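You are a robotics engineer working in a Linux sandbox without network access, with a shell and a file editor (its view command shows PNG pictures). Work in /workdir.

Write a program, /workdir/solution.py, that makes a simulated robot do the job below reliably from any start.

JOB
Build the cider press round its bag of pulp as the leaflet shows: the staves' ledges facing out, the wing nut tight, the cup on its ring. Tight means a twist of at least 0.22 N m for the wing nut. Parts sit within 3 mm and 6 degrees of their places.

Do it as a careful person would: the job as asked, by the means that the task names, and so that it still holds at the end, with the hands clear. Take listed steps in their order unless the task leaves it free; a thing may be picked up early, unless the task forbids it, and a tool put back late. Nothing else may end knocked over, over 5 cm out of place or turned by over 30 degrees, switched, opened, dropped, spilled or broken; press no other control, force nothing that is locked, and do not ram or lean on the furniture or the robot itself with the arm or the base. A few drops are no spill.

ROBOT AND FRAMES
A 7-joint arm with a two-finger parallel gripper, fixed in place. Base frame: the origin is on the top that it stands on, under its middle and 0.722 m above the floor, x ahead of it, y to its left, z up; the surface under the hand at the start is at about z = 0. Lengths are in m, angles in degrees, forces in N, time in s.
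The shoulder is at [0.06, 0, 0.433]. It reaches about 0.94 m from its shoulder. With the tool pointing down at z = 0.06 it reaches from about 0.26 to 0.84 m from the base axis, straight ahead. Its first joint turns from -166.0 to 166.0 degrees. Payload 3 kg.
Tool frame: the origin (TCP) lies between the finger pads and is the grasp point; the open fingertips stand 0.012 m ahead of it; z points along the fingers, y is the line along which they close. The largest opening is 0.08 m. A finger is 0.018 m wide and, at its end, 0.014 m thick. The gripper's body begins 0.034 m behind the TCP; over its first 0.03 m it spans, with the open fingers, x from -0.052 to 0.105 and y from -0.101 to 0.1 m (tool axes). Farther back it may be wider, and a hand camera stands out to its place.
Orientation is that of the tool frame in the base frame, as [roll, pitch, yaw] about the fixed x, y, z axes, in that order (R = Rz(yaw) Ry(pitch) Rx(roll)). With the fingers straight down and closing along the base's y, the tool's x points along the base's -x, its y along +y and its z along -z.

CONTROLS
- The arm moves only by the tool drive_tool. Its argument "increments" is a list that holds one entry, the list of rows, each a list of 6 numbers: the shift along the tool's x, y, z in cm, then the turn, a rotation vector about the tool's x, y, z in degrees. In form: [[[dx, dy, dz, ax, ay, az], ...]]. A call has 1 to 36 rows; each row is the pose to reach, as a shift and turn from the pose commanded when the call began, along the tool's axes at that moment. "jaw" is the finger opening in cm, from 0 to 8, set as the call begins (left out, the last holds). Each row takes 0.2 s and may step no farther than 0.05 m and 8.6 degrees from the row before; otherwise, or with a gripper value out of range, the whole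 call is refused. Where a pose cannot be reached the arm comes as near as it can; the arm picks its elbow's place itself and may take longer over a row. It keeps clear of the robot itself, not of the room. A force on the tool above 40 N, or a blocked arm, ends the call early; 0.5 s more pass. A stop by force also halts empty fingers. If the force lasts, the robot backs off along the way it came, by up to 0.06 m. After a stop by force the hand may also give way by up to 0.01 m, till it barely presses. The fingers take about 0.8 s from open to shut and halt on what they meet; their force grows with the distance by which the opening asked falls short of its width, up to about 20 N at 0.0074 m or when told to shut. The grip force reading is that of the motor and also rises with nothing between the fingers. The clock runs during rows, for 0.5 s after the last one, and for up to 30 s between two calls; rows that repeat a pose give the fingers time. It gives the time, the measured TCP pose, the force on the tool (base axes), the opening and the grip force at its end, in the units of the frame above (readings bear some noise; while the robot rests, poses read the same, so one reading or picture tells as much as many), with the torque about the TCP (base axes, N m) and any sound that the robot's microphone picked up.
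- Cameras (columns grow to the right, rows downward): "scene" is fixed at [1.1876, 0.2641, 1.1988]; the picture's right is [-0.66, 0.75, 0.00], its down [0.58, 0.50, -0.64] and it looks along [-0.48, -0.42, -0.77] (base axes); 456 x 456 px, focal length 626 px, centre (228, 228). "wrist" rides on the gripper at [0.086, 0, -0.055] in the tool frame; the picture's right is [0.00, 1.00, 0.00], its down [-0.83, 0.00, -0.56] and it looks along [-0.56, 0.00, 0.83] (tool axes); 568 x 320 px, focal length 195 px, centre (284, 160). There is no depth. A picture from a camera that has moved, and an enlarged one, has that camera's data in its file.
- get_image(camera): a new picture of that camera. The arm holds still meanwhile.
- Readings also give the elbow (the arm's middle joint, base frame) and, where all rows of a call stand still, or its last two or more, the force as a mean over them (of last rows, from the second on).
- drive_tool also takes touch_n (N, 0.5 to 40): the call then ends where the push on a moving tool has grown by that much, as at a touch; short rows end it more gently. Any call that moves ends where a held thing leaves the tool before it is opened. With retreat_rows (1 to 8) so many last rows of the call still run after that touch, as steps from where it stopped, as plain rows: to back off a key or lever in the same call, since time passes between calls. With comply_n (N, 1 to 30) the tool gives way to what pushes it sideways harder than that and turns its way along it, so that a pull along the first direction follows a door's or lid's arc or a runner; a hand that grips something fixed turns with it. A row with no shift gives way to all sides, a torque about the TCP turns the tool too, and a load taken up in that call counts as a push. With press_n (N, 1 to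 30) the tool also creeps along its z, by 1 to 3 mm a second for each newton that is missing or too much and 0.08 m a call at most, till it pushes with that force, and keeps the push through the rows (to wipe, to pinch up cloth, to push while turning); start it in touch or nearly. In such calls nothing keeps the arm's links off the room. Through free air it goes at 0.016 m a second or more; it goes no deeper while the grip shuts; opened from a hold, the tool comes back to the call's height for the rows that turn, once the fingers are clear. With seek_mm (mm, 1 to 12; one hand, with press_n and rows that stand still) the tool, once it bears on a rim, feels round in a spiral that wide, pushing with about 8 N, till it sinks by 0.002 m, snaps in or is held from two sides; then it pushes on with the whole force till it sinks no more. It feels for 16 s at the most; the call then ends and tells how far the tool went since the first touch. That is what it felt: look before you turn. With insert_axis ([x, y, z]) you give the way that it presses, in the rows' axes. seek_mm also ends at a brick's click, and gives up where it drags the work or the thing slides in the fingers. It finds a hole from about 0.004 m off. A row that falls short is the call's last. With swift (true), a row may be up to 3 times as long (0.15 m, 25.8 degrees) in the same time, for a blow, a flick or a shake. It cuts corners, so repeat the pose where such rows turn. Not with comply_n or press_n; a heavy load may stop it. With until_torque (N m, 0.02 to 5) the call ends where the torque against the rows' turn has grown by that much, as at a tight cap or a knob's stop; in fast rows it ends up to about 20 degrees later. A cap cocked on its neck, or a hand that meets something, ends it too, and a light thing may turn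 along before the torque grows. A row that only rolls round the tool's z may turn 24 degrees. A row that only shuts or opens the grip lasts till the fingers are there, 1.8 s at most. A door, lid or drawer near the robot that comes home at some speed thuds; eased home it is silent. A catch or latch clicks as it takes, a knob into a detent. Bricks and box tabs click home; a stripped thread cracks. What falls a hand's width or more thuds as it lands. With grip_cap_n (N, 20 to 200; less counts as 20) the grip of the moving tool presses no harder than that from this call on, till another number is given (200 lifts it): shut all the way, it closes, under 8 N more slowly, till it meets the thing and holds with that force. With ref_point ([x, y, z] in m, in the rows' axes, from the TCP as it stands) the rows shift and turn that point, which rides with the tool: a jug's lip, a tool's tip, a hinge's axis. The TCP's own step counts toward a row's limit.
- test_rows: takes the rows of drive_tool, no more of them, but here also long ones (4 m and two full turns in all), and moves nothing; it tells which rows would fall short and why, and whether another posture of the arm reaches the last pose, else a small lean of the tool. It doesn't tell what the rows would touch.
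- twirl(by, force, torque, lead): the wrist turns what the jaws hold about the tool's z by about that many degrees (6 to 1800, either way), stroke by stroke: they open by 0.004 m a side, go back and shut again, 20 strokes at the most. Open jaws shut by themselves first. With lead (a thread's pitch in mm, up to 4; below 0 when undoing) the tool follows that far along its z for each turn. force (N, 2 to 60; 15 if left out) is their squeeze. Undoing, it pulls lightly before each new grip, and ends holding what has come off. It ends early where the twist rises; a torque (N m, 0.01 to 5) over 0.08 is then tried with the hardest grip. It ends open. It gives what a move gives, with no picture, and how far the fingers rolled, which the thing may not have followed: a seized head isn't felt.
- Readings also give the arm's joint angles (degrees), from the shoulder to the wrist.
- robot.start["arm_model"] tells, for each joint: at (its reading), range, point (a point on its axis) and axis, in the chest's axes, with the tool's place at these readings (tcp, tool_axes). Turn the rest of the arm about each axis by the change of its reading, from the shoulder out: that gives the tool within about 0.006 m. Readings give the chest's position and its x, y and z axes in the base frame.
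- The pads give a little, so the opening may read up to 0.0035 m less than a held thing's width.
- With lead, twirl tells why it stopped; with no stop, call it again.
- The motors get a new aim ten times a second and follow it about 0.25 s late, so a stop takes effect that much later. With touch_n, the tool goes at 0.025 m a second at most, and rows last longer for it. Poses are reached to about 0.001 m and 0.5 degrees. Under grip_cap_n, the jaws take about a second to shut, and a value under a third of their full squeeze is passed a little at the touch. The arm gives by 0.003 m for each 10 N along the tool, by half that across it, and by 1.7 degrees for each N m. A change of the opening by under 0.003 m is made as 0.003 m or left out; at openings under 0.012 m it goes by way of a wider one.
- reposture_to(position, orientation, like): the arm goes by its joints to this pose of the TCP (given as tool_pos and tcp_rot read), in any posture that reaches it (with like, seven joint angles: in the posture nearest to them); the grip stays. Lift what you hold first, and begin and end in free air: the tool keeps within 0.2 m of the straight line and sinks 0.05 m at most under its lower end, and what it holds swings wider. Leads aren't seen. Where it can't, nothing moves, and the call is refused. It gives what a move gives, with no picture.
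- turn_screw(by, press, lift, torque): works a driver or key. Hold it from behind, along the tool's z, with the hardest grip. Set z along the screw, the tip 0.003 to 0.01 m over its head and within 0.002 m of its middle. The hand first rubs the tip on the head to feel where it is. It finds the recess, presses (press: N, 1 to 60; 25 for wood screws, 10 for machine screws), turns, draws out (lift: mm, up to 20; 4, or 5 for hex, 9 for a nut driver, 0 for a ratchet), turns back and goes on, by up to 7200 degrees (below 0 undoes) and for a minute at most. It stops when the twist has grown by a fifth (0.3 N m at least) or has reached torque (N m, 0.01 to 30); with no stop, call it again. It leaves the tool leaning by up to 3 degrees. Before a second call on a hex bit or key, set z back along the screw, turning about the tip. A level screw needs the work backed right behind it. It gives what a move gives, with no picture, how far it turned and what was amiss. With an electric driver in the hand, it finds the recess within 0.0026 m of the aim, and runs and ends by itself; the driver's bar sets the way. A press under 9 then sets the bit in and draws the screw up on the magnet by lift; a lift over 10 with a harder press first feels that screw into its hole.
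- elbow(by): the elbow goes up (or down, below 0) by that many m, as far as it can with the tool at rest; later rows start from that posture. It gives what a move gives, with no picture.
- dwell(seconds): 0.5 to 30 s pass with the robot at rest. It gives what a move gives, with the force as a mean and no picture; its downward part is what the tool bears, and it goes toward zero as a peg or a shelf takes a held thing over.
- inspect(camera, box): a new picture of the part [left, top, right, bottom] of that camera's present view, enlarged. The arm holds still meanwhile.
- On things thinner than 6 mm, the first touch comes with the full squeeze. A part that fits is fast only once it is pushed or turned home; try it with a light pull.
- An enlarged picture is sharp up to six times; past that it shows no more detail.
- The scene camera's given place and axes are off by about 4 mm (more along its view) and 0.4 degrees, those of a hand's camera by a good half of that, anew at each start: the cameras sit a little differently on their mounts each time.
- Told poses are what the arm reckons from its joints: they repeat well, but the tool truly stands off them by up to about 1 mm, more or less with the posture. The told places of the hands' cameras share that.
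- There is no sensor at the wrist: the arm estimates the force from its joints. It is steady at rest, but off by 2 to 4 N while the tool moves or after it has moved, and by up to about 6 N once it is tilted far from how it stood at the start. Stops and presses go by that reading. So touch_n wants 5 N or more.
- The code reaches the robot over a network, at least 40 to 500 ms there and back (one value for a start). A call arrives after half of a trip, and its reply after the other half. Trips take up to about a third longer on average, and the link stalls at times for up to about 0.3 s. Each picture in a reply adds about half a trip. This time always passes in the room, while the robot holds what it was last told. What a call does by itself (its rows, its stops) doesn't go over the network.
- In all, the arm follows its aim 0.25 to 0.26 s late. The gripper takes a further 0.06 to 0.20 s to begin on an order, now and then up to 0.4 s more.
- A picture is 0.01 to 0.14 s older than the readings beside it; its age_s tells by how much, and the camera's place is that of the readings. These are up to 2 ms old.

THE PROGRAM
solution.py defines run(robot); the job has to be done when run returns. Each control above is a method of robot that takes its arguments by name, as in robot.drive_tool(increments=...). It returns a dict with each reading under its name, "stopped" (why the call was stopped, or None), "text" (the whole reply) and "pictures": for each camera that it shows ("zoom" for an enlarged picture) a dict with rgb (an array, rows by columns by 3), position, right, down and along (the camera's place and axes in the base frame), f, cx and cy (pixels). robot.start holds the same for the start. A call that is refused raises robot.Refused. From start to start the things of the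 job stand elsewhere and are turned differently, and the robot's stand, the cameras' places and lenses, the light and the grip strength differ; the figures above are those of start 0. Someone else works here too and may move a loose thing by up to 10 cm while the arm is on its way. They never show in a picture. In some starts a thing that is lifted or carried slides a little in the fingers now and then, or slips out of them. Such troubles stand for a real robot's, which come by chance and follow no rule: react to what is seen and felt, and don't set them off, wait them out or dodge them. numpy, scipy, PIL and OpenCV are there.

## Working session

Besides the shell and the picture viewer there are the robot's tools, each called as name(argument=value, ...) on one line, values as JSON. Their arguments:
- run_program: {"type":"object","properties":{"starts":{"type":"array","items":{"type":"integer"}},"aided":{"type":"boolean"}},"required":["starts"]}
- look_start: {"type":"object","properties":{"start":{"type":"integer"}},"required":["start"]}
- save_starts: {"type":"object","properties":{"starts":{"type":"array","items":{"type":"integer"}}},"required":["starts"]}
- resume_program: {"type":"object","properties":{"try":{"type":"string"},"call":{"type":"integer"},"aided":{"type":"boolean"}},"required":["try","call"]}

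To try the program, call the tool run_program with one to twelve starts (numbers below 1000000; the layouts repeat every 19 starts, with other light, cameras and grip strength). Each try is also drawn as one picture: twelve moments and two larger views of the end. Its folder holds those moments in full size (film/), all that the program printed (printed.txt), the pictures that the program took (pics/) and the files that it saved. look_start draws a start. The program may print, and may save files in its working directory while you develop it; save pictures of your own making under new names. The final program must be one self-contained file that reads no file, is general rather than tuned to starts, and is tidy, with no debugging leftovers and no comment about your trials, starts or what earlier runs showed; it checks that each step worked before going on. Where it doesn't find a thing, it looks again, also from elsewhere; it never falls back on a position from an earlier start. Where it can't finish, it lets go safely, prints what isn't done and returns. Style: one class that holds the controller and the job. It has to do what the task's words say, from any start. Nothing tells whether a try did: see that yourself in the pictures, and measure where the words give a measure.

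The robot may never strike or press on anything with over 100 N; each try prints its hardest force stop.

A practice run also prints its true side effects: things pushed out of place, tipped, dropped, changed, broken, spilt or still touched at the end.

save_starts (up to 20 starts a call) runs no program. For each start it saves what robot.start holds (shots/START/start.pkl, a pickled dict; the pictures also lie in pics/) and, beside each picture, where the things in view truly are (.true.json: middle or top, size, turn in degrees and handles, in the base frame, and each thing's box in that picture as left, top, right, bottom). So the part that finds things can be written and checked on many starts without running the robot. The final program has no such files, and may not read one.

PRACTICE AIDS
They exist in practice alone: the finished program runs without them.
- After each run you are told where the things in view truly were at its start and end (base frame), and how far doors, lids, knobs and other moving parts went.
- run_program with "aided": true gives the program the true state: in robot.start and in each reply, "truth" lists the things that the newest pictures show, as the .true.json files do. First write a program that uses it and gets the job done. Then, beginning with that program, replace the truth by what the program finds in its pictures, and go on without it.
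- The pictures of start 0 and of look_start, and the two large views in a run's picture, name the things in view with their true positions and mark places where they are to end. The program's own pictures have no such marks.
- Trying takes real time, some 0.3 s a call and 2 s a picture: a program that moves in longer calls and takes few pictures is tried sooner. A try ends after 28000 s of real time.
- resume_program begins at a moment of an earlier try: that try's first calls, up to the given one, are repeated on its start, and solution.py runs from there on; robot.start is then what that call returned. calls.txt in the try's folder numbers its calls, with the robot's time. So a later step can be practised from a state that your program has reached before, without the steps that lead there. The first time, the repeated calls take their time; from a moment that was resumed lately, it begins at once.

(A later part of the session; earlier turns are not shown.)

```bash
cd /workdir; cat dev/p6_control.py
```

```text
# ---------------------------------------------------------------- the controller and the job

RUN_UP = np.array([1.5, 1.5, 5]) * MM
PECKS = [(0, 0), (0, 0), (1.2, 0), (-1.2, 0), (0, 1), (0, -1), (2.4, 0), (-2.4, 0), (1.2, 1), (-1.2, -1), (1.2, -1), (-1.2, 1)]
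PITCH, STROKE, NUT_LOW = 1.6 * MM, (-80, 100), 207.5 * MM
Mishap, Impasse = InterruptedError, LookupError


class CiderPress:
    """Drives the robot through the leaflet's steps."""

    def __init__(self, robot):
        self.robot = robot
        self.random = np.random.default_rng(0)
        self.limits = np.array(robot.start["arm_model"]["range"]).T
        self.mount = np.eye(4)
        self.things = [make_thing("pedestal", np.eye(4))]
        self.focal = robot.start["pictures"]["wrist"]["f"]
        self.caution, self.shunned, self.tight = 1.0, [], False
        self.mat = self.stand = self.footing = None
        self.held = self.hold = self.known_hold = self.grip = None
        self.note(robot.start)
        self.aim = self.above = self.tool

    # ------------------------------------------------------------ moving

    def note(self, reply):
        self.tool = pose(reply["tool_pos"], Rotation.from_euler("xyz", reply["tcp_rot"], degrees=True).as_matrix())
        self.joints = np.array(reply["joint angles"])
        self.force, self.torque = np.array(reply["ft_force"]), np.array(reply["ft_torque"])
        self.width = reply["width"]
        self.stopped = reply["stopped"]
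        self.reply = reply
        log_stop(self)
        if self.held and self.width < max(self.grip.width - 0.005, 0.3 * self.grip.width):
            part, self.held, self.aim = self.held, None, self.tool
            part.pose, part.last, part.lost = NOWHERE, self.tool @ self.hold, True
            raise Mishap(f"the {part.name} slipped out of the fingers")

    def rows(self, poses):
        twists = [twist_between(np.eye(4), inverse(self.aim) @ p) for p in poses]
        return [[np.r_[100 * t[:3], np.degrees(t[3:])].round(4).tolist() for t in twists]]

    def move(self, *targets, stride=0.025, swing=7.0, rest=0, **options):
        """Moves the tool in straight lines. Only a move that feels its way (options) may be stopped."""
        poses = [self.aim]
        for target in targets:
            start = poses[-1]
            distance, degrees = gap(start, target)
            count = int(max(distance / stride, degrees / swing)) + 1
            poses += [twisted(start, twist_between(start, target) * (k + 1) / count) for k in range(count)]
        poses = poses[1:] + poses[-1:] * rest
        while poses:
            part, poses = poses[:36], poses[36:]
            self.note(self.robot.drive_tool(increments=self.rows(part), **options))
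            distance, degrees = gap(self.tool, part[-1])
            if self.stopped or distance > 0.008 or degrees > 4:
                self.aim = self.tool
                if options:
                    return
                self.shunned.append(poses[-1] if poses else part[-1])
                raise Mishap(f"the hand did not get where it was to go: {self.stopped}")
            self.aim = part[-1]

    def jaws(self, opening):
        """Sets the fingers' opening; by how much that changed the force, along the tool's axes."""
        force = self.force
        self.move(self.aim, jaw=round(100 * min(opening, 0.08), 3))
        return (self.force - force) @ self.tool[:3, :3]

    def travel(self, joints):
        """Takes the arm to that posture through free air, by a new route whenever it ends a stage in another posture."""
        clutter, target = self.clutter(), link_poses(joints)[7]
        for _ in range(8):
            route = self.route(self.joints, joints, clutter)
            if route is None:
                break
            if all(map(self.swing_to, route)) or np.less(gap(self.aim, target), (0.002, 1)).all():
                return
        self.shunned.append(target)
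        raise Mishap("no free way for the arm")

    def swing_to(self, joints, splits=2):
        """Goes to the posture by the joints, in stages where the tool's path would bulge or sag; whether it ended so."""
        line = np.linspace(self.joints, joints, 9)
        places, stage = link_poses(line)[:, 7, :3, 3], max(line[[4, 3, 5]], key=lambda posture: min(abs(posture[1]), 8))
        bulge = np.linalg.norm(places - np.linspace(places[0], places[-1], 9), axis=1).max()
        if bulge > 0.14 or places[:, 2].min() < places[[0, -1], 2].min() - 0.03:
            return self.swing_to(stage, splits) and self.swing_to(joints, splits)
        target = link_poses(joints)[7]
        angles, self.above = Rotation.from_matrix(target[:3, :3]).as_euler("xyz", degrees=True), None
        try:
            self.note(self.robot.reposture_to(position=target[:3, 3].tolist(), orientation=angles.tolist(), like=joints.tolist()))
        except self.robot.Refused:
            log("refused", self.joints, joints, splits)
            if splits:
                return self.swing_to(stage, splits - 1) and self.swing_to(joints, splits - 1)
            self.move(*link_poses(line)[1:, 7], stride=0.015, swing=5)
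        log_swing(self, joints)
        arrived = not self.stopped and gap(self.tool, target)[0] < 0.01
        self.aim = self.above = target if arrived else self.tool
        if not arrived:
            self.shunned.append(target)
            raise Mishap(f"the arm was stopped on its way: {self.stopped}")
        return np.abs(self.joints - joints).max() < 8

    # ------------------------------------------------------------ room for the arm and the hand

    def others(self, *skipped):
        return [t for t in self.things if t is not self.held and not any(t is s for s in skipped)]

    def clutter(self, *skipped):
        return make_clutter(self.others(*skipped))

    def floor(self, points):
        """Height up to which the room under the points counts as taken."""
        return ground(self.mat, points, 0.004) if self.mat else np.full(points.shape[:-1], 0.29)

    def room(self, centres, sizes, clutter):
        """The least free space round a set of balls (..., ball, 3)."""
        above = centres[..., 2] - self.floor(centres)
        return (np.minimum(clutter.tree.query(centres, distance_upper_bound=0.15)[0], above) - sizes).min(-1)

    def arm_room(self, joints, clutter):
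        """Free space round the arm's links, and between the hand and the arm."""
        frames = link_poses(joints)
        balls = arm_balls(frames)
        hand = np.einsum("nij,kj->nki", frames[:, 7, :3, :3], HAND_BALLS[:, :3]) + frames[:, None, 7, :3, 3]
        outer, sizes = np.concatenate([balls[:, 10:], hand], 1), np.r_[BALL_SIZE[10:], HAND_BALLS[:, 3]]
        column = np.clip(outer[..., 2:], 0.1, SHOULDER[2]) * Z + SHOULDER * (X + Y)
        girth = np.interp(outer[..., 2], (0.12, 0.2), (0.078, 0.06))
        to_column = (np.linalg.norm(outer - column, axis=2) - girth - sizes).min(1)
        to_arm = np.linalg.norm(outer[:, :, None] - balls[:, None, :4], axis=3) - BALL_SIZE[:4] - sizes[:, None]
        to_wrist = np.linalg.norm(hand[:, :, None] - balls[:, None, 7:11], axis=3) - BALL_SIZE[7:11] - HAND_BALLS[:, 3:]
        to_itself = np.minimum(to_column, to_arm.min((1, 2))) - 0.014 * self.caution
        return np.minimum.reduce([self.room(balls, BALL_SIZE, clutter), to_itself, to_wrist.min((1, 2)) + 0.02])

    def air(self, tools, clutter):
        """Free space round the hand, and what it carries, at tool poses on its way."""
        balls = HAND_BALLS
        if self.held:
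            points = carry(self.hold, self.held.shape.marks)
            balls = np.r_[balls, np.c_[points, np.full(len(points), 0.006)]]
        centres = np.einsum("nij,kj->nki", tools[:, :3, :3], balls[:, :3]) + tools[:, None, :3, 3]
        return self.room(centres, balls[:, 3], clutter)

    def hand_room(self, tool, opening, clutter, sweep=0):
        """Free space round the hand's true shape, up to 0.02 m. The fingertips may go near the ground."""
        hand = hand_shape(round(opening / MM), sweep)
        corners = carry(tool, hand.corners)
        height = corners[:, 2] - self.floor(corners)
        least = min(0.02, np.where(hand.corners[:, 2] > 0, 8 * (height - 0.7 * MM), height).min())
        return least if least < 0 else clearance(hand, tool, clutter, least)

    def strain(self, joints):
        """How awkward postures are: near the joints' ends, stretched, with the elbow aside or right over the shoulder."""
        spare = np.minimum(joints - self.limits[0], self.limits[1] - joints)
        return (np.sum(np.maximum(1 - spare / 25, 0) ** 2, -1) + np.maximum(1 - joints[..., 3] / 55, 0) ** 2 * 3
                + (np.maximum(joints[..., 3] - 152, 0) / 8) ** 2 + (joints[..., 2] / 110) ** 2 + (joints[..., 4] / 200) ** 2
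                + np.maximum(1 - np.abs(joints[..., 1]) / 6, 0))

    def postures(self, *tools):
        """The rows of postures that take the tool through those poses, the easiest first."""
        joints = np.stack([solve_arm(tool, ROLLS).reshape(-1, 7) for tool in tools], 1)
        valid = ((joints > self.limits[0] + 4) & (joints < self.limits[1] - 4)).all((1, 2)) & (joints[..., 3] > 36).all(1)
        joints = joints[valid & (np.abs(np.diff(joints, axis=1)) < 50).all((1, 2))]
        return joints[np.argsort(self.strain(joints).max(1))]

    def freedom(self, joints, clutter):
        """Free space round the arm, the hand and its load in each posture."""
        return np.minimum(self.air(link_poses(joints)[:, 7], clutter), self.arm_room(joints, clutter) + 0.012)

    def free_stretch(self, start, end, ends, clutter):
        """How far a line of postures keeps its height and its distance, or at least gains them near the route's ends."""
        joints = np.linspace(start, end, int(np.abs(end - start).max() / 2) + 3)
        places = link_poses(joints)[:, 7, :3, 3]
        gone = np.linalg.norm(places[:, None] - ends.places, axis=2)
        needed = np.minimum(ends.margin, (ends.freedom - 0.003 + 0.1 * gone).min(1))
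        lowest = np.minimum(0.18, (ends.places[:, 2] - 0.01 + 0.3 * gone).min(1))
        blocked = np.flatnonzero((self.freedom(joints, clutter) < needed) | (places[:, 2] < lowest))
        return joints[max(blocked[0] - 3, 0)] if len(blocked) else end

    def raised(self, joints, height, scatter=0.0):
        """The posture most like that one with the tool higher up and nearer to a handy reach; the tool leans if it must."""
        tool = link_poses(joints)[7]
        out = (tool[:3, 3] - SHOULDER) * (X + Y)
        step = np.clip(0.45 - np.linalg.norm(out), -height, height) * unit(out) / 2 + self.random.normal(height * Z, scatter)
        options = self.postures(pose(step) @ tool)[:, 0]
        costs = np.abs(options - joints).max(1) + 10 * self.strain(options)
        if costs.min(initial=np.inf) < 75:
            return options[costs.argmin()]
        rates = link_poses(joints + np.eye(7)[:4])[:, 7, :3, 3] - tool[:3, 3]
        return np.clip(joints + np.r_[np.linalg.lstsq(rates.T, step, 0.1)[0], 0, 0, 0], *(self.limits + DETOUR_MARGINS))

    def route(self, start, end, clutter):
        """The postures by which to go to the end: by way of raised ones, or else as two trees of them find."""
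        both = np.array([start, end])
        ends = Record(places=link_poses(both)[:, 7, :3, 3], freedom=self.freedom(both, clutter))
        trees = [[start]], [[end]]

        def grow(tree, aim):
            path = min(tree, key=lambda path: np.linalg.norm((path[-1] - aim) * JOINT_WEIGHTS))
            tree.append([*path, self.free_stretch(path[-1], aim, ends, clutter)])
            return tree[-1][-1]

        for attempt in range(400):
            side, ends.margin = attempt % 2, np.interp(attempt, (40, 250), (0.022, 0.011))
            if attempt < 7 or attempt % 6 < 2:
                aim = self.raised(both[side], 0.07 * (1 + (attempt - 1) // 2 % 3), 0.06 * (attempt > 6)) if attempt else start
            else:
                near = trees[side][self.random.integers(len(trees[side]))][-1]
                toward = (both[1 - side] - near) * self.random.random((16, 7)) + self.random.normal(0, 30, (16, 7))
                aims = np.clip(near + toward * self.random.uniform(0.2, 1), *(self.limits + DETOUR_MARGINS))
                aim = aims[np.argmax(np.minimum(self.freedom(aims, clutter), 0.07))]
            aim = grow(trees[side], aim)
            if grow(trees[1 - side], aim) is aim:
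                path, route = [*trees[0][-1], *trees[1][-1][-2::-1]], []
                while len(path) > 1:
                    path = path[next((k for k in range(len(path) - 1, 1, -1)
                                      if self.free_stretch(path[0], path[k], ends, clutter) is path[k]), 1):]
                    route.append(path[0])
                return route
        return None

    # ------------------------------------------------------------ looking

    def snap(self, points=None, margin=0.01):
        """A picture by the hand's camera, enlarged to the points, or to all above the fingers."""
        box_ = np.array([93, 0, 475, 215])
        if points is not None:
            camera = Record(pose=self.tool @ CAMERA @ self.mount, f=self.focal, centre=WRIST_SIZE / 2)
            pixels = project(camera, points)
            pad = margin * camera.f / np.linalg.norm(points - camera.pose[:3, 3], axis=1).min()
            low, high = np.clip([pixels.min(0) - pad, pixels.max(0) + pad], 0, WRIST_SIZE)
            half = WRIST_SIZE * np.clip(((high - low) / WRIST_SIZE).max(), 1 / 6, 1) / 2
            middle = np.clip((low + high) / 2, half, WRIST_SIZE - half)
            box_ = np.r_[middle - half, middle + half]
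        picture = self.robot.inspect(camera="wrist", box=np.round(box_).astype(int).tolist())["pictures"]["zoom"]
        view = make_view(picture, self.mount)
        self.aim = self.tool = view.tool = view.told @ inverse(CAMERA)
        view.blockers = [Record(shape=finger_shape(round(self.width / MM)), pose=view.tool)]
        return view

    def face(self, point, eyes, merit=None):
        """Takes the camera to the best of the eyes that it can reach, looking at the point."""
        clutter, options = self.clutter(), []
        for k, eye in enumerate(eyes):
            along = unit(point - eye)
            side = unit(np.cross(along, [0.6, 0.8, 0.01]))
            frame = pose(eye, np.c_[side, np.cross(along, side), along])
            tools = np.array([frame @ turn(Z, roll) @ inverse(SIGHT) for roll in range(0, 360, 30)])
            for tool in tools[self.air(tools, clutter) > 0.02]:
                joints = self.postures(tool)[:12, 0]
                if len(joints):
                    cost = self.strain(joints) + np.abs(joints - self.joints).max(1) / 70
                    options.append((cost.min() - (0 if merit is None else merit[k]), joints[cost.argmin()]))
        for _, joints in sorted(options, key=lambda option: option[0])[:40]:
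            if self.arm_room(joints[None], clutter)[0] > 0.02 and self.route(self.joints, joints, clutter):
                try:
                    self.travel(joints)
                    return True
                except Mishap as mishap:
                    print(f"Setback: {mishap}.")
        return False

    def survey_spots(self):
        """Points of the table to look at: those on or near the mat as the scene camera shows it."""
        spots = np.array([(x, y, 0) for x in np.arange(-0.3, 0.95, 0.2) for y in np.arange(-0.9, 0.95, 0.2)])
        reach = np.linalg.norm(spots[:, :2] - SHOULDER[:2], axis=1)
        spots = spots[(reach > 0.13) & (reach < 0.9)]
        scene = make_view(self.robot.start["pictures"]["scene"])
        cells = np.stack([*np.meshgrid(np.arange(-0.5, 1.2, 0.01), np.arange(-1.2, 1.2, 0.01)), np.zeros((240, 170))], -1)
        green = is_green(sample(scene, cells)) & in_frame(scene, cells) & (np.linalg.norm(cells, axis=2) < 1.1)
        green = cv2.morphologyEx(green.astype(np.uint8), cv2.MORPH_OPEN, np.ones((5, 5)))
        if green.sum() > 1000:
            spots = spots[cKDTree(cells[green > 0]).query(spots)[0] < 0.19]
        return spots

    def survey(self, scatter=0.0):
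        """Pictures of the whole table from above."""
        views, spots = [], [spot + self.random.normal(0, scatter, 3) * (X + Y) for spot in self.survey_spots()]
        while spots:
            here = (self.tool @ CAMERA)[:3, 3]
            spot = spots.pop(int(np.argmin([np.linalg.norm((s - here)[:2]) + 0.3 * np.radians(bearing(s - SHOULDER))
                                            for s in spots])))
            outward = unit((spot - SHOULDER) * (X + Y))
            aside = np.array([0, -0.1, 0.1, -0.2, 0.2, 0.3])
            if self.face(spot, [spot + 0.45 * Z + a * outward for a in aside], -6 * np.abs(aside)):
                views.append(self.snap())
        return views
```

```bash
cd /workdir; sed -n 560,640p runs/047_start142/log.txt | grep -v "view \|swing off\|^block\|round" | cut -c1-220 | head -44
```

```text
Setback: the fingers did not come down on a block as they should.
  search block 4 [['[ 300.2 -279.     9. ][ 0.   0.  44.4]', 0.83]]
== 854 block DRAG [ 300.2 -279.     9. ][ 0.   0.  44.4] to [ 312.8 -246.7   42.4][180.  -10.  110.4] 0.05 [-60.  35.   5. 147. -28.   9.  18.] 1.0
  confirm block [ 300.3 -279.3    9. ][ 0.   0.  44.3] moved [0.0003, 0.0708] support 0.86 36.59
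  confirm block [ 300.4 -279.3    9. ][ 0.   0.  44.2] moved [0.0001, 0.0572] support 0.91 73.67
  feel stopped in row 23: TOUCH short [ 0.34 -1.37  5.42] force [-2.2  0.5  1. ]
  STOP 884.6 stopped in row 3: the force on the tool passed its limit at 40 N (the readings are from after the stop); the commanded pose is now the measured one 0.05 [-1.4 -0.2  0.5]
  dragged stopped in row 3: the force on the tool passed its limit at 40 N (the readings are from after the stop); the commanded pose is now the measured one [-1.4 -0.2  0.5]
  confirm block [ 300.4 -279.3    9. ][ 0.   0.  44.1] moved [0.0005, 1.12] support 0.83 36.55
== 886 block DRAG [ 300.4 -279.3    9. ][ 0.   0.  44.1] to [ 317.8 -259.7   42.4][180.   10.  110.1] 0.05 [ 27.  63. -50. 144. 120.  42. -78.] 1.0
  confirm block [ 300.  -279.5    9. ][ 0.  0. 44.] moved [0.0005, 0.0743] support 0.85 37.23
  confirm block [ 300.1 -279.6    9. ][ 0.   0.  44.1] moved [0.0001, 0.0786] support 0.85 74.53
  feel stopped in row 23: TOUCH short [-0.41 -0.97  6.22] force [-0.3  0.6  1.7]
  dragged None [-1.7 -2.3  7.7]
  confirm block [ 315.  -260.6    9. ][-0.   0.  38.3] moved [0.0069, 18.18] support 0.35 50.74
  search block 4 [['[ 305.6 -270.     9. ][ 0.   0.  38.8]', 0.87]]
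== 934 block DRAG [ 305.6 -270.     9. ][ 0.   0.  38.8] to [ 307.5 -258.9   43.4][180.  -20.  -63.2] 0.05 [ -75.   38.   18.  139. -156.   17.  -36.] 1.0
  confirm block [ 304.9 -268.8    9. ][ 0.   0.  38.7] moved [0.0014, 0.13] support 0.78 35.84
  confirm block [ 304.6 -268.4    9. ][ 0.   0.  38.9] moved [0.0004, 0.2] support 0.8 72.38
  feel stopped in row 24: TOUCH short [-0.56  0.03  5.35] force [-0.3  0.5  1.9]
  dragged None [-1.6 -1.7 10.5]
  confirm block [ 301.1 -247.3    9. ][ 0.   0.  36.7] moved [0.0072, 9.8] support 0.13 50.0
  search block 4 [['[ 305.6 -267.8    9. ][ 0.   0.  38.6]', 0.81]]
== 983 block DRAG [ 305.6 -267.8    9. ][ 0.   0.  38.6] to [ 304.8 -251.2   43.9][180.  -30.  116.6] 0.05 [-55.  37.   6. 135.  -4.  38.   6.] 1.0
  confirm block [ 305.3 -269.5    9. ][ 0.   0.  38.3] moved [0.0017, 0.21] support 0.85 35.52
  confirm block [ 305.3 -269.7    9. ][ 0.   0.  38.4] moved [0.0001, 0.0578] support 0.91 71.47
  feel stopped in row 24: TOUCH short [ 1.02 -2.22  5.21] force [-2.6 -0.2  0.6]
  dragged None [-2.2 -3.2  7. ]
  confirm block [ 303.6 -260.5    9. ][ 0.   0.  34.8] moved [0.0064, 8.35] support 0.84 49.54
== 1012 block DRAG [ 303.6 -260.5    9. ][ 0.   0.  34.8] to [ 307.9 -258.    41. ][180.    0.  112.8] 0.05 [-45.  37. -12. 149. -54.  -9.  54.] 1.0
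  confirm block [ 303.6 -259.8    9. ][ 0.   0.  34.8] moved [0.0007, 0.0627] support 0.86 37.04
  confirm block [ 303.6 -259.8    9. ][ 0.   0.  34.7] moved [0.0, 0.13] support 0.92 74.27
  feel stopped in row 22: TOUCH short [-0.21 -0.56  5.5 ] force [-0.3  0.4  1.9]
  dragged None [-2.3 -0.2  5.2]
  confirm block [ 304.9 -259.3    9. ][ 0.   0.  32.4] moved [0.0037, 9.76] support 0.88 49.92
== 1042 block seat [ 304.9 -259.3    9. ][ 0.   0.  32.4] grip [-34.   0.  21.][180. -20.   0.] [-95.  46.  36. 149.  44.  -7.  36.] [ 91.  42. -79. 149.  41.  48. -72.] 1.0 cpu 209
  confirm block [ 304.6 -259.8    9. ][ 0.   0.  32.7] moved [0.0005, 0.23] support 0.85 33.98
  confirm block [ 304.4 -259.9    9. ][ 0.   0.  32.7] moved [0.0002, 0.0154] support 0.91 67.61
```

```bash
cd /workdir; sed -n 89,104p runs/047_start136/log.txt | grep -v "view " | cut -c1-200; grep -n "def refit" -A22 dev/p3_vision.py dev/p5_find.py | cut -d- -f3- | head -60; grep -n "def search_pose" -A22 dev/p3_vision.py | cut -d- -f2- | head -30; grep -n pedestal -A3 dev/p4_shapes.py
```

```text
== 209 stave seat [805. 457.   9.][   0.     0.  -155.6] grip [ 1.5  0.  97. ][180.  40.   0.] [34. 83. -5. 46. -8. 11. 18.] [ -12.   23.   24.  134.   22.   54. -150.] 1.0 cpu 73
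   swing off 7.3 [ -37.   -4.   86.  151.  134.  -25. -159.] [ -42.   -7.   90.  149.  140.  -23. -167.] None
   swing off 3.8 [  1.  26.  38. 117.  68. -13. -74.] [  1.  26.  38. 118.  64. -13. -71.] None
    round stave [0.84 0.41 0.01] [0.0025, 1.68] 0.76 57.77
    likeness [0.75, 0.51]
  confirm stave [805.  455.8   9. ][   0.     0.  -154.3] moved [0.0013, 1.24] support 0.75 50.73
    likeness [0.85, 0.72]
  confirm stave [805.2 455.8   9. ][   0.     0.  -157.4] moved [0.0001, 3.07] support 0.85 102.34
  feel None short [1.13 1.25 0.8 ] force [-0.5  1.9 -2.5]
  gripped 0.0312 0.0318 44.6 [-0.5  2.1 -2. ]
  STOP 232.5 stopped in row 8: the held thing left the tool; the commanded pose is now the measured one 0.0 [ 0.9  3.1 -2.5]
Setback: the stave slipped out of the fingers.
    round stave [0.84 0.41 0.01] [0.0024, 2.08] 0.83 162.45
stave [0.78] []
dev/p3_vision.py:176:def refit(thing, views, others, spread, rng):
    """Fits the thing to the pictures that show it and notes how well they bear it out."""
    middle = carry(thing.pose, thing.shape.centre)
    views = sorted((v for v in views if in_frame(v, carry(thing.pose, thing.shape.marks)).mean() > 0.15),
                   key=lambda v: np.linalg.norm(v.pose[:3, 3] - middle) / v.f)[:7]
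    others = [t for t in others if t is not thing]
    pixel = np.mean([np.linalg.norm(v.pose[:3, 3] - middle) / v.f for v in views] or [0])
    if np.abs(spread[:3]).max() > 1.6 * MM:
        search_pose(thing, views, others, spread, rng)
    for reach in (2 * MM + 1.5 * pixel, 1 * MM + pixel):
        settle_poses([thing], [spread], views, others, reach, view_spread=JITTER)
    thing.support, thing.evidence = edge_support(thing, views, others)
    return thing
104:def search_pose(thing, views, others, spread, rng):
    """Moves the thing, within about its spread, to where its edges agree best."""
    corners = thing.shape.corners @ thing.pose[:3, :3].T
    swept = np.linalg.norm(spread[:3].T + np.cross(spread[3:].T, corners[:, None]), axis=2).max()
    found = [e for e in (edge_profiles(v, thing, others, np.clip(2.6 * swept, 3 * MM, 25 * MM), 61) for v in views) if e]
    if not found:
        return
    levers = np.concatenate([lever(e, thing.pose[:3, 3]) for e in found]) @ spread / found[0].step
    merit = np.concatenate([(e.strength - gaussian_filter1d(e.strength, max(8, 3 * e.pixel / e.step), axis=1))
                            * e.weight[:, None] for e in found])
    merit[:, [0, -1]] = 0
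    chosen = rng.permutation(len(merit))[:400]
    levers, merit, rows = levers[chosen], merit[chosen], np.arange(len(chosen))
    tries = np.r_[np.zeros((1, 6)), rng.normal(size=(2000, 6))]
    for blur in (2.5, 1.8, 1.2, 0.8, 0.6):
        columns = np.clip(np.rint(tries @ levers.T + 30), 0, 60).astype(int)
        score = gaussian_filter1d(merit, blur, axis=1)[rows, columns].mean(1)
        best = tries[np.argsort(0.001 * np.sum(tries ** 2, 1) - score)[:20]]
        tries = np.r_[best, np.repeat(best, 30, 0) + rng.normal(size=(600, 6)) * blur / 12]
    thing.pose = twisted(thing.pose, spread @ best[0])


def settle_poses(things, spreads, views, others, reach, mount_spread=STEADY, view_spread=STEADY):
53:    "pedestal": make_shape([], [box(-200, 147, -122, 222, 58, 100), lathe((100, 0), (100, 58)),
54-                                carry(shift(-165, 180), lathe((45, 100), (35, 1200), sides=12))], grain=8),
55-}
56-
```

```bash
cd /workdir; cat dev/t_views.py; cat dev/t_state.py; cat tools/res.sh; cat dev/resume.py; sed -n 1,60p dev/p4b_grips.py
```

```text
"""t_views.py run cols scale n1 n2 ... -> pics/views.png"""
import sys; sys.path.insert(0,'/workdir/dev')
from devlib import *
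G=load(*ALL); globals().update(G)
def getview(run,n):
    d=pickle.load(open('%s/v%03d.pk'%(run,n),'rb')); v=Record(**d['view']); v.mask=None; v.image=cv2.imread('%s/v%03d.png'%(run,n))[...,::-1].astype(np.float32)
    v.blockers=[Record(shape=finger_shape(round(2*(b*1000-27.5))),pose=v.tool) for b in d['blockers']]
    return v,[make_thing(*t) for t in d['things']],[make_thing(*t) for t in d['others']],d['tag']
if __name__=='__main__':
    run=glob.glob('runs/%s*'%sys.argv[1])[0]; ims=[]
    for n in sys.argv[4:]:
        v,T,O,tag=getview(run,abs(int(n))); im=overlay(G,v,T if int(n)>0 else [],T+O,float(sys.argv[3])); cv2.putText(im,n+' '+tag,(4,16),0,.55,(0,255,255),1); ims.append(im)
    grid(ims,int(sys.argv[2]),'pics/views.png')
"""helpers: job from a state pickle; why a part can't be picked"""
import sys; sys.path.insert(0,'/workdir/dev')
from devlib import *
from collections import Counter
G=load(*ALL); globals().update(G)
np.set_printoptions(suppress=True,precision=2,linewidth=150,legacy='1.25')
def getjob(run,n):
    d=pickle.load(open(glob.glob('/workdir/runs/%s*'%run)[0]+'/state%02d.pk'%n,'rb'))
    job=CiderPress(Record(start=pickle.load(open('/workdir/shots/0/start.pkl','rb'))))
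    job.things=[make_thing(n,p) for n,p,s in d['things']]
    for t,(n,p,s) in zip(job.things,d['things']): t.seat=LEAFLET[s[0]] if s else None
    job.mat,job.stand=job.things[1],next(t for t in job.things if t.name=='stand'); return job
def why(c,th):
    cl=c.clutter(th); C=Counter(); L=[]
    for g in grips_for(th.name):
        tool=th.pose@g.pose
        if tool[2,2]>-.45 or not clears_part(th.name,g): continue
        J=c.postures(tool); r=c.hand_room(tool,min(.08,g.width+.007),cl,70)
        ok=c.served(th.name,site(th.pose),g,cl) is not None
        C[(len(J)>0,r>.0025*c.caution,ok)]+=1; L.append((r,angle(tool[:3,2],-Z),g.width,g.pose[:3,3]*1000,len(J),ok))
    print(th.name,show(th.pose),'ik,hand,served:',dict(C))
    for l in sorted(L,key=lambda l:-l[0])[:4]: print('   hand %.1f tilt %.0f w %.0f'%(l[0]*1e3,l[1],l[2]*1e3),*l[3:])
if __name__=='__main__':
    job=getjob(sys.argv[1],int(sys.argv[2])); seat=LEAFLET[int(sys.argv[3])]
    for th in job.candidates(seat.name,None):
        for job.caution in (1,.3): why(job,th)
def jobview(run,pattern):
    """job as it was at the first logged view after that log line; returns job, part"""
    R=glob.glob('/workdir/runs/%s*'%run)[0]; L=open(R+'/log.txt').read(); n=int(L[L.index(pattern):].split('[view ')[1].split(']')[0])
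    d=pickle.load(open('%s/v%03d.pk'%(R,n),'rb'))
    job=CiderPress(Record(start=pickle.load(open('/workdir/shots/0/start.pkl','rb'))))
    part=make_thing(*d['things'][0]); job.things=[make_thing(*t) for t in d['others']]+[part]
    job.mat,job.stand=job.things[1],next(t for t in job.things if t.name=='stand'); return job,part
def sketch(job,part,S=1500,half=.17):
    c=middle_of(part); n=int(2*half*S); im=np.full((n,n,3),255,np.uint8)
    def px(p): return np.c_[(half-(p[:,1]-c[1]))*S,(half-(p[:,0]-c[0]))*S].astype(np.int32)
    cv2.polylines(im,[px(carry(job.mat.pose,np.array([[-.469,-.259,0],[.469,-.259,0],[.469,.259,0],[-.469,.259,0]])))],True,(0,160,0),1)
    for t in job.things:
        P=carry(t.pose,t.shape.skin); P=P[P[:,2]<.29]; P=P[np.argsort(P[:,2])]
        for p,q in zip(P,px(P)):
            if 0<=q.min() and q.max()<n: cv2.circle(im,tuple(q.tolist()),2,(0,0,255) if t is part else (int(min(255,p[2]*2500)),int(200-min(200,p[2]*1500)),0),-1)
    cv2.line(im,(n//2,n//2),tuple(px(np.array([[.06,0]]))[0].tolist()),(150,150,150)); return cv2.copyMakeBorder(im,1,1,1,1,0)
#!/bin/bash
# res.sh run state : prepares a resume from that state, prints the call number
cd /workdir; R=$(ls -d runs/$1*|head -1); echo /workdir/$R/state$(printf %02d $2).pk > dev/resume.txt
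python3 dev/build.py resume $3
T=$(grep "## state $2 " $R/log.txt | awk '{print $5}'); echo $R time $T; grep -F " $T" $R/calls.txt | cut -c1-100 | tail -2


def _load(job):
    d=pickle.load(open(open('/workdir/dev/resume.txt').readline().strip(),'rb'))
    job.mount=d['mount']; job.things=[]
    for name,at,seat in d['things']:
        t=make_thing(name,at); t.seat=LEAFLET[seat[0]] if seat else None; job.things.append(t)
    job.mat=next(t for t in job.things if t.name=='mat'); job.stand=next(t for t in job.things if t.name=='stand'); job.footing=d.get('footing',job.stand.pose)
    if d['held']: job.held=job.things[d['held'][0]]; job.hold=job.known_hold=d['hold']; job.grip=d['grip']
    exec(''.join(open('/workdir/dev/resume.txt').readlines()[1:]),globals(),dict(job=job))
CiderPress.take_stock=_load
def _at(job,name,near,p,e):
    t=min((t for t in job.loose() if t.name==name),key=lambda t:np.linalg.norm(t.pose[:2,3]-np.array(near)*MM)); t.pose=pose(np.array(p)*MM,Rotation.from_euler('xyz',e,degrees=True).as_matrix())
def _only(job,*ks):
    job.build=None
    for k in ks: job.fill(LEAFLET[k])
    raise Impasse('test over')
_init=CiderPress.__init__
def _init2(job,robot):
    robot.start.update(pickle.load(open(open('/workdir/dev/resume.txt').readline().strip(),'rb'))['start']); _init(job,robot)
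CiderPress.__init__=_init2


# ---------------------------------------------------------------- grips and places, in mm

PAD_POINTS = np.array([(x, 0, z) for x in np.arange(-7.5, 8) for z in np.arange(-6, 11.5)])
ALL_ROUND, FROM_ABOVE = range(-180, 180, 10), range(-60, 61, 10)
ROUND = ("disc", "cup")


def pinches(frame, width, faces, xs, zs, tilts, final=()):
    """Grips that close along the frame's y on faces (x0, x1, z0, z1), with the TCP at each x and z.

    The hand leans by the tilt toward the frame's x. Only at the final tilts may it put a part in its seat.
    """
    grips, faces = [], np.array(faces)[:, None]
    frame = pose(frame[:3, 3] * MM, frame[:3, :3])
    for tilt, roll in product(tilts, (0, 180)):
        axes = turn(Y, tilt) @ turn(X, 180) @ turn(Z, roll)
        for x, z in product(xs, zs):
            pad = (carry(axes, PAD_POINTS) + (x, 0, z))[:, [0, 2]]
            contact = pad[((pad >= faces[..., [0, 2]]) & (pad < faces[..., [1, 3]])).all(2).any(0)]
            firmness = np.linalg.norm(contact.std(0)) if len(contact) > 5 else 0
            if firmness > 2 and len(contact) > 7 * min(np.ptp(faces[0, 0, :2]), 7):
                grips.append(Record(pose=frame @ shift(x * MM, 0, z * MM) @ axes, width=width * MM,
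                                    contact=carry(frame, MM * np.insert(contact.mean(0), 1, 0)),
                                    final=tilt in final, clear=None, cost=(7 / firmness) ** 2 / (1 + (width > 45))))
    return grips


def round_pinches(width, height, zs, yaws, final=()):
    return [grip for yaw in yaws for grip in pinches(turn(Z, yaw), width, [(-0.5, 0.5, 0, height)], [0], zs, FROM_ABOVE, final)]


@lru_cache(maxsize=None)
def grips_for(name):
    """All grips on a part, the firmest and best balanced first."""
    if name == "stave":
        side, back = [(-6.5, 6.5, 0, 83), (-6.5, 1.7, 83, 103)], [(-15.9, 15.9, 0, 83)]
        grips = [*pinches(np.eye(4), 31.8, side, (-2, 1.5, 7), (90, 97), FROM_ABOVE, range(0, 51)),
                 *pinches(np.eye(4), 31.8, side, (8.5, 10, 11.5), (72, 78), range(0, 61, 10), range(0, 51)),
                 *pinches(np.eye(4), 31.8, side, (-9.5, -7, 0, 7, 9.5), (70, 50, 25), ALL_ROUND, range(0, 51)),
                 *pinches(np.eye(4), 31.8, side, (-13, -11.5, 11.5, 13), [48], ALL_ROUND),
                 *pinches(shift(-2.4) @ turn(Z, 90), 8.2, [(-15.9, 15.9, 83, 101)], (-8, 0, 8), (97, 101), ALL_ROUND),
                 *pinches(turn(Z, 90), 13, back, (-10, 0, 10), (70, 50, 25), ALL_ROUND)]
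    elif name == "hoop":
        grips = [*[grip for yaw in (0, 180) for grip in
                   pinches(turn(Z, yaw), 14, [(68.5, 90, 0, 16)], (80, 83), (14, 17), FROM_ABOVE, range(-30, 31))],
                 *[grip for yaw in (30, 60, 90, 120, 150) for side in (0, 180) for grip in
                   pinches(turn(Z, yaw + side) @ shift(66.9) @ turn(Z, 90), 5.0, [(-9, 9, 0, 16)], [0], (14, 17), (-20, 0, 20))]]
    elif name == "half plate":
        rib, across = [(-35.5, 35.5, 11, 28)], shift(26) @ turn(Z, 90)
        grips = [*pinches(across, 14, rib, (-22, -20, 20, 22), (30, 31.5, 33, 34.5), FROM_ABOVE, FROM_ABOVE),
                 *pinches(across, 14, rib, (-28, 0, 28), (25, 28), FROM_ABOVE),
                 *pinches(shift(26), 71, [(-7, 7, 11, 28)], [0], (27, 30), FROM_ABOVE),
                 *pinches(shift(26), 71, [(-7, 7, 11, 28)], (-13, -11, 8, 11), (21.5, 24), (-90, -80, 70, 80, 90)),
                 *pinches(shift(29.1) @ turn(Z, 90), 44.2, [(-3, 3, 0, 11)], [0], (-4, -1), range(120, 241, 10))]
    elif name == "block":
        grips = pinches(np.eye(4), 20, [(-43, 43, 0, 20)], (-34, -26, -20, 0, 20, 26, 34), (15, 18, 21), FROM_ABOVE, FROM_ABOVE)
    elif name == "disc":
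        grips = round_pinches(56, 12, (13.5, 15, 16.5), range(0, 180, 20), range(-40, 41))
```

```bash
cd /workdir; export OMP_NUM_THREADS=1 OPENBLAS_NUM_THREADS=1; cp -r dev /tmp/dev_bak_ctx16a; python3 - <<'E'
import sys; sys.path.insert(0,'/workdir/dev')
from ed import *
sub('p5_find','''    """Whether the thing would be on or under the robot's own stand, whose edges are easily mistaken for a part's."""
    shape, middle = SHAPES["pedestal"], middle_of(thing)
    return ((middle > shape.low - 0.012) & (middle < shape.high + 0.012))[:2].all()''','''    """Whether a fit lies on or under the robot's own stand, or is a weak one at its edges, which look like a part's."""
    shape, middle, margin = SHAPES["pedestal"], middle_of(thing), 0.012 * (thing.support < SURE)
    return ((middle > shape.low - margin) & (middle < shape.high + margin))[:2].all()''')
cut('p8_job','''        for spread in (leeway(across, 0.5, 0.05, across / 3), leeway(4, 0.7, 0.2, 1.5)):''','''    def measure_held(self):''','''        guess, others = twisted(self.footing @ tray, slid) @ inverse(tray), [t for t in self.things if t is not self.stand]
        fit = refit(make_thing("stand", guess), [view], others, leeway(across, 0.5, 0.05, across / 3), self.random)
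        if fit.evidence < 25:
            return
        if fit.support < SURE:
            turned = [refit(make_thing("stand", guess @ turn(Z, yaw)), [view], others, leeway(4, 0.7, 0.2, 1.5), self.random)
                      for yaw in (0, -4, 4, -8, 8)]
            log("  stand wide", fit.support, [t.support for t in turned])
            fit = max([fit, *turned], key=lambda t: t.support + 0.08 * (t is fit))
        log("  stand moved", 1000 * twist_between(self.stand.pose, fit.pose), "support", fit.support, fit.evidence)
        log_view("stand", view, [fit], self.others(self.stand))
        if fit.support < POSSIBLE:
            self.stand.lost = True
            raise Mishap("the stand was not where it had been")
        self.put(self.stand, fit.pose)

''')
E
grep -n "def measure_stand" -A32 dev/p8_job.py | tail -22; grep -n "at_pedestal" dev/p*.py
cat > dev/t_wide.py <<'E'
import sys,re; sys.path.insert(0,'/workdir/dev')
from t_views import *
rng=np.random.default_rng(0)
for run in sorted(glob.glob('runs/04[37]_start*')):
    for m in re.finditer(r'stand moved .* support (\S+) (\S+)\n\s+\[view (\d+)\]',open(run+'/log.txt').read()):
        if float(m[1])<0.6 and float(m[2])>25:
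            v,T,O,tag=getview(run,int(m[3])); g=T[0].pose
            f=refit(make_thing('stand',g),[v],O,leeway(1,.5,.05,1/3),rng)
            W=[refit(make_thing('stand',g@turn(Z,y)),[v],O,leeway(4,.7,.2,1.5),rng) for y in (0,-4,4,-8,8)]
            b=max([f,*W],key=lambda t:t.support+.08*(t is f)); d=twist_between(g,b.pose)
            print(run[5:],m[3],m[1],round(f.support,2),[round(t.support,2) for t in W],'kept' if b is f else ((d[:3]*1000).round(1),np.degrees(d[5]).round(1),show(b.pose)))
E
python3 dev/t_wide.py
```

```text
172-        guess, others = twisted(self.footing @ tray, slid) @ inverse(tray), [t for t in self.things if t is not self.stand]
173-        fit = refit(make_thing("stand", guess), [view], others, leeway(across, 0.5, 0.05, across / 3), self.random)
174-        if fit.evidence < 25:
175-            return
176-        if fit.support < SURE:
177-            turned = [refit(make_thing("stand", guess @ turn(Z, yaw)), [view], others, leeway(4, 0.7, 0.2, 1.5), self.random)
178-                      for yaw in (0, -4, 4, -8, 8)]
179-            log("  stand wide", fit.support, [t.support for t in turned])
180-            fit = max([fit, *turned], key=lambda t: t.support + 0.08 * (t is fit))
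181-        log("  stand moved", 1000 * twist_between(self.stand.pose, fit.pose), "support", fit.support, fit.evidence)
182-        log_view("stand", view, [fit], self.others(self.stand))
183-        if fit.support < POSSIBLE:
184-            self.stand.lost = True
185-            raise Mishap("the stand was not where it had been")
186-        self.put(self.stand, fit.pose)
187-
188-    def measure_held(self):
189-        """Measures how the part lies in the fingers; it must not have slid since this was last known.
190-
191-        One picture tells depth poorly, so the hold that the part was taken in stands till it is clearly beaten.
192-        """
193-        part, before = self.held, self.hold
dev/p5_find.py:163:def at_pedestal(thing):
dev/p5_find.py:237:        if len(chosen) < count and thing.support > least and not at_pedestal(thing):
043_start117 142 0.5 0.27 [0.26, 0.23, 0.29, 0.21, 0.19] kept
043_start117 144 0.57 0.31 [0.28, 0.24, 0.3, 0.19, 0.18] kept
043_start117 173 0.58 0.58 [0.59, 0.54, 0.57, 0.28, 0.22] kept
043_start117 175 0.57 0.53 [0.54, 0.56, 0.34, 0.33, 0.3] kept
043_start131 280 0.46 0.46 [0.74, 0.74, 0.74, 0.36, 0.53] (array([-1.8, -0.3,  0.5]), 0.4, '[299.9 373.    8.9][  0.4  -0.2 -90.2]')
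047_start133 146 0.51 0.25 [0.27, 0.31, 0.28, 0.11, 0.2] kept
047_start133 148 0.55 0.28 [0.29, 0.26, 0.34, 0.15, 0.16] kept
047_start133 161 0.58 0.58 [0.57, 0.58, 0.58, 0.45, 0.39] kept
047_start133 165 0.59 0.6 [0.6, 0.57, 0.59, 0.44, 0.32] kept
047_start133 207 0.58 0.6 [0.67, 0.61, 0.66, 0.65, 0.53] kept
047_start135 121 0.52 0.4 [0.43, 0.44, 0.39, 0.19, 0.19] kept
047_start135 123 0.48 0.4 [0.4, 0.4, 0.4, 0.26, 0.18] kept
047_start135 125 0.49 0.41 [0.42, 0.43, 0.41, 0.22, 0.13] kept
047_start135 127 0.48 0.43 [0.43, 0.44, 0.43, 0.16, 0.17] kept
047_start135 129 0.5 0.4 [0.41, 0.44, 0.42, 0.27, 0.19] kept
047_start135 130 0.53 0.53 [0.54, 0.57, 0.52, 0.21, 0.2] kept
047_start135 146 0.52 0.52 [0.54, 0.55, 0.52, 0.15, 0.16] kept
047_start135 152 0.58 0.4 [0.4, 0.38, 0.41, 0.19, 0.21] kept
047_start135 191 0.54 0.34 [0.34, 0.35, 0.35, 0.2, 0.22] kept
047_start135 194 0.51 0.52 [0.52, 0.53, 0.52, 0.41, 0.32] kept
047_start135 208 0.59 0.59 [0.59, 0.59, 0.59, 0.36, 0.37] kept
047_start135 248 0.51 0.51 [0.71, 0.7, 0.49, 0.69, 0.48] (array([ 0.5, -0.4,  0.5]), -2.3, '[178.2 364.7   8.7][ -0.5   2.1 158.8]')
047_start135 250 0.43 0.43 [0.42, 0.67, 0.46, 0.67, 0.48] (array([ 0.5, -0.3,  0.6]), -8.5, '[178.7 365.3   8.7][ -0.8   2.  152.1]')
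047_start135 265 0.32 0.21 [0.22, 0.35, 0.17, 0.36, 0.16] (array([ 2.8, -0.6, -0.7]), -8.3, '[181.6 365.1   7.3][ -0.9   1.5 151.6]')
047_start135 339 0.21 0.12 [0.13, 0.17, 0.15, 0.15, 0.14] kept
047_start135 340 0.29 0.14 [0.24, 0.24, 0.17, 0.16, 0.15] (array([-11.3,   1.9,  -0.9]), -1.7, '[162.3 368.3   6.9][ -0.4   1.8 154.3]')
```

```bash
cd /workdir; export OMP_NUM_THREADS=1 OPENBLAS_NUM_THREADS=1; grep -n "^def site" -A6 dev/p*.py | cut -d- -f3-; grep -n "^def resting" -A8 dev/p*.py | cut -d- -f3-;  grep -n "^def clearance" -A14 dev/p*.py | cut -d- -f3-; grep -n "^def make_clutter" -A10 dev/p*.py | cut -d- -f3-; grep -n "^def clears_part" -A12 dev/p*.py | cut -d- -f3-; grep -n "SHOULDER" dev/p[2-8]*.py | grep -c norm; grep -n "SHOULDER" dev/p[2-8]*.py | grep norm | cut -c1-190
```

```text
dev/p4b_grips.py:115:def site(at, ways=None, seat=None, stations=None):
    """A pose at which a part lies or is to lie, with what is known of how the hand can serve it there."""
    return Record(pose=at, ways=ways, seat=seat, stations={} if stations is None else stations)


def squared(at):
    """The attitude, turned by the least that brings one of its axes upright."""
dev/p5_find.py:92:def resting(shape, attitude):
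    """The pose in which the shape, so turned, rests on z = 0 with its middle over the origin."""
    corners = carry(attitude, shape.corners)
    return shift(*-(corners.min(0) + corners.max(0))[:2] / 2, -corners[:, 2].min()) @ attitude


def outline(shape, rest):
    """Edge pieces of a resting shape that show from above: place, direction and weight."""
    mid, along = carry(rest, shape.mid), unit(shape.half @ rest[:3, :3].T)
dev/p1_geom.py:195:def clearance(shape, at, clutter, most=0.02):
    """Free space between the shape at that pose and the clutter; below 0 where they cut into each other."""
    gaps = gaps_to(shape, at, clutter.marks)
    least = min(most, gaps.min())
    if least < -MM:
        return least
    near = np.flatnonzero((gaps < least + PATCH).take(clutter.patch))
    return gaps_to(shape, at, clutter.points[:, near]).min(initial=least)
dev/p1_geom.py:181:def make_clutter(things):
    """The things' skins, kept for quick questions about the room between them."""
    points, marks = (np.concatenate([carry(t.pose, getattr(t.shape, key)) for t in things]) for key in ("skin", "marks"))
    firsts = np.cumsum([0, *[len(t.shape.marks) for t in things]])
    columns = [np.ascontiguousarray(np.c_[p, np.ones(len(p))].T, np.float32) for p in (points, marks)]
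    return Record(tree=cKDTree(marks), points=columns[0], marks=columns[1],
                  patch=np.concatenate([t.shape.patch + first for t, first in zip(things, firsts)]))


def gaps_to(shape, at, columns):
    """How far points (columns of x, y, z, 1) lie outside the shape at that pose."""
dev/p4b_grips.py:83:def clears_part(name, grip):
    """Whether the hand can come into that grip without meeting the part itself."""
    if grip.clear is None:
        hand = hand_shape(round(grip.width / MM) + 5, 60)
        grip.clear = clearance(hand, grip.pose, lone_part(name)) > 0.8 * MM
    return grip.clear


def seat(name, yaw, place, symmetry, *ways, end=0):
    """Where a part belongs in the stand's frame, and the ways to where it is let go as offsets from that place."""
    def at(offset):
        return turn(Z, yaw) @ pose(np.add(place, offset) * MM)

4
dev/p6_control.py:271:        reach = np.linalg.norm(spots[:, :2] - SHOULDER[:2], axis=1)
dev/p6_control.py:286:            spot = spots.pop(int(np.argmin([np.linalg.norm((s - here)[:2]) + 0.3 * np.radians(bearing(s - SHOULDER))
dev/p7_plan.py:100:        reach = np.linalg.norm((spots - SHOULDER)[:, :2], axis=1)
dev/p7_plan.py:208:        return np.sqrt(min(counts, default=0)) + 40 * max(0.28 - np.linalg.norm((at[:3, 3] - SHOULDER)[:2]), 0)
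```

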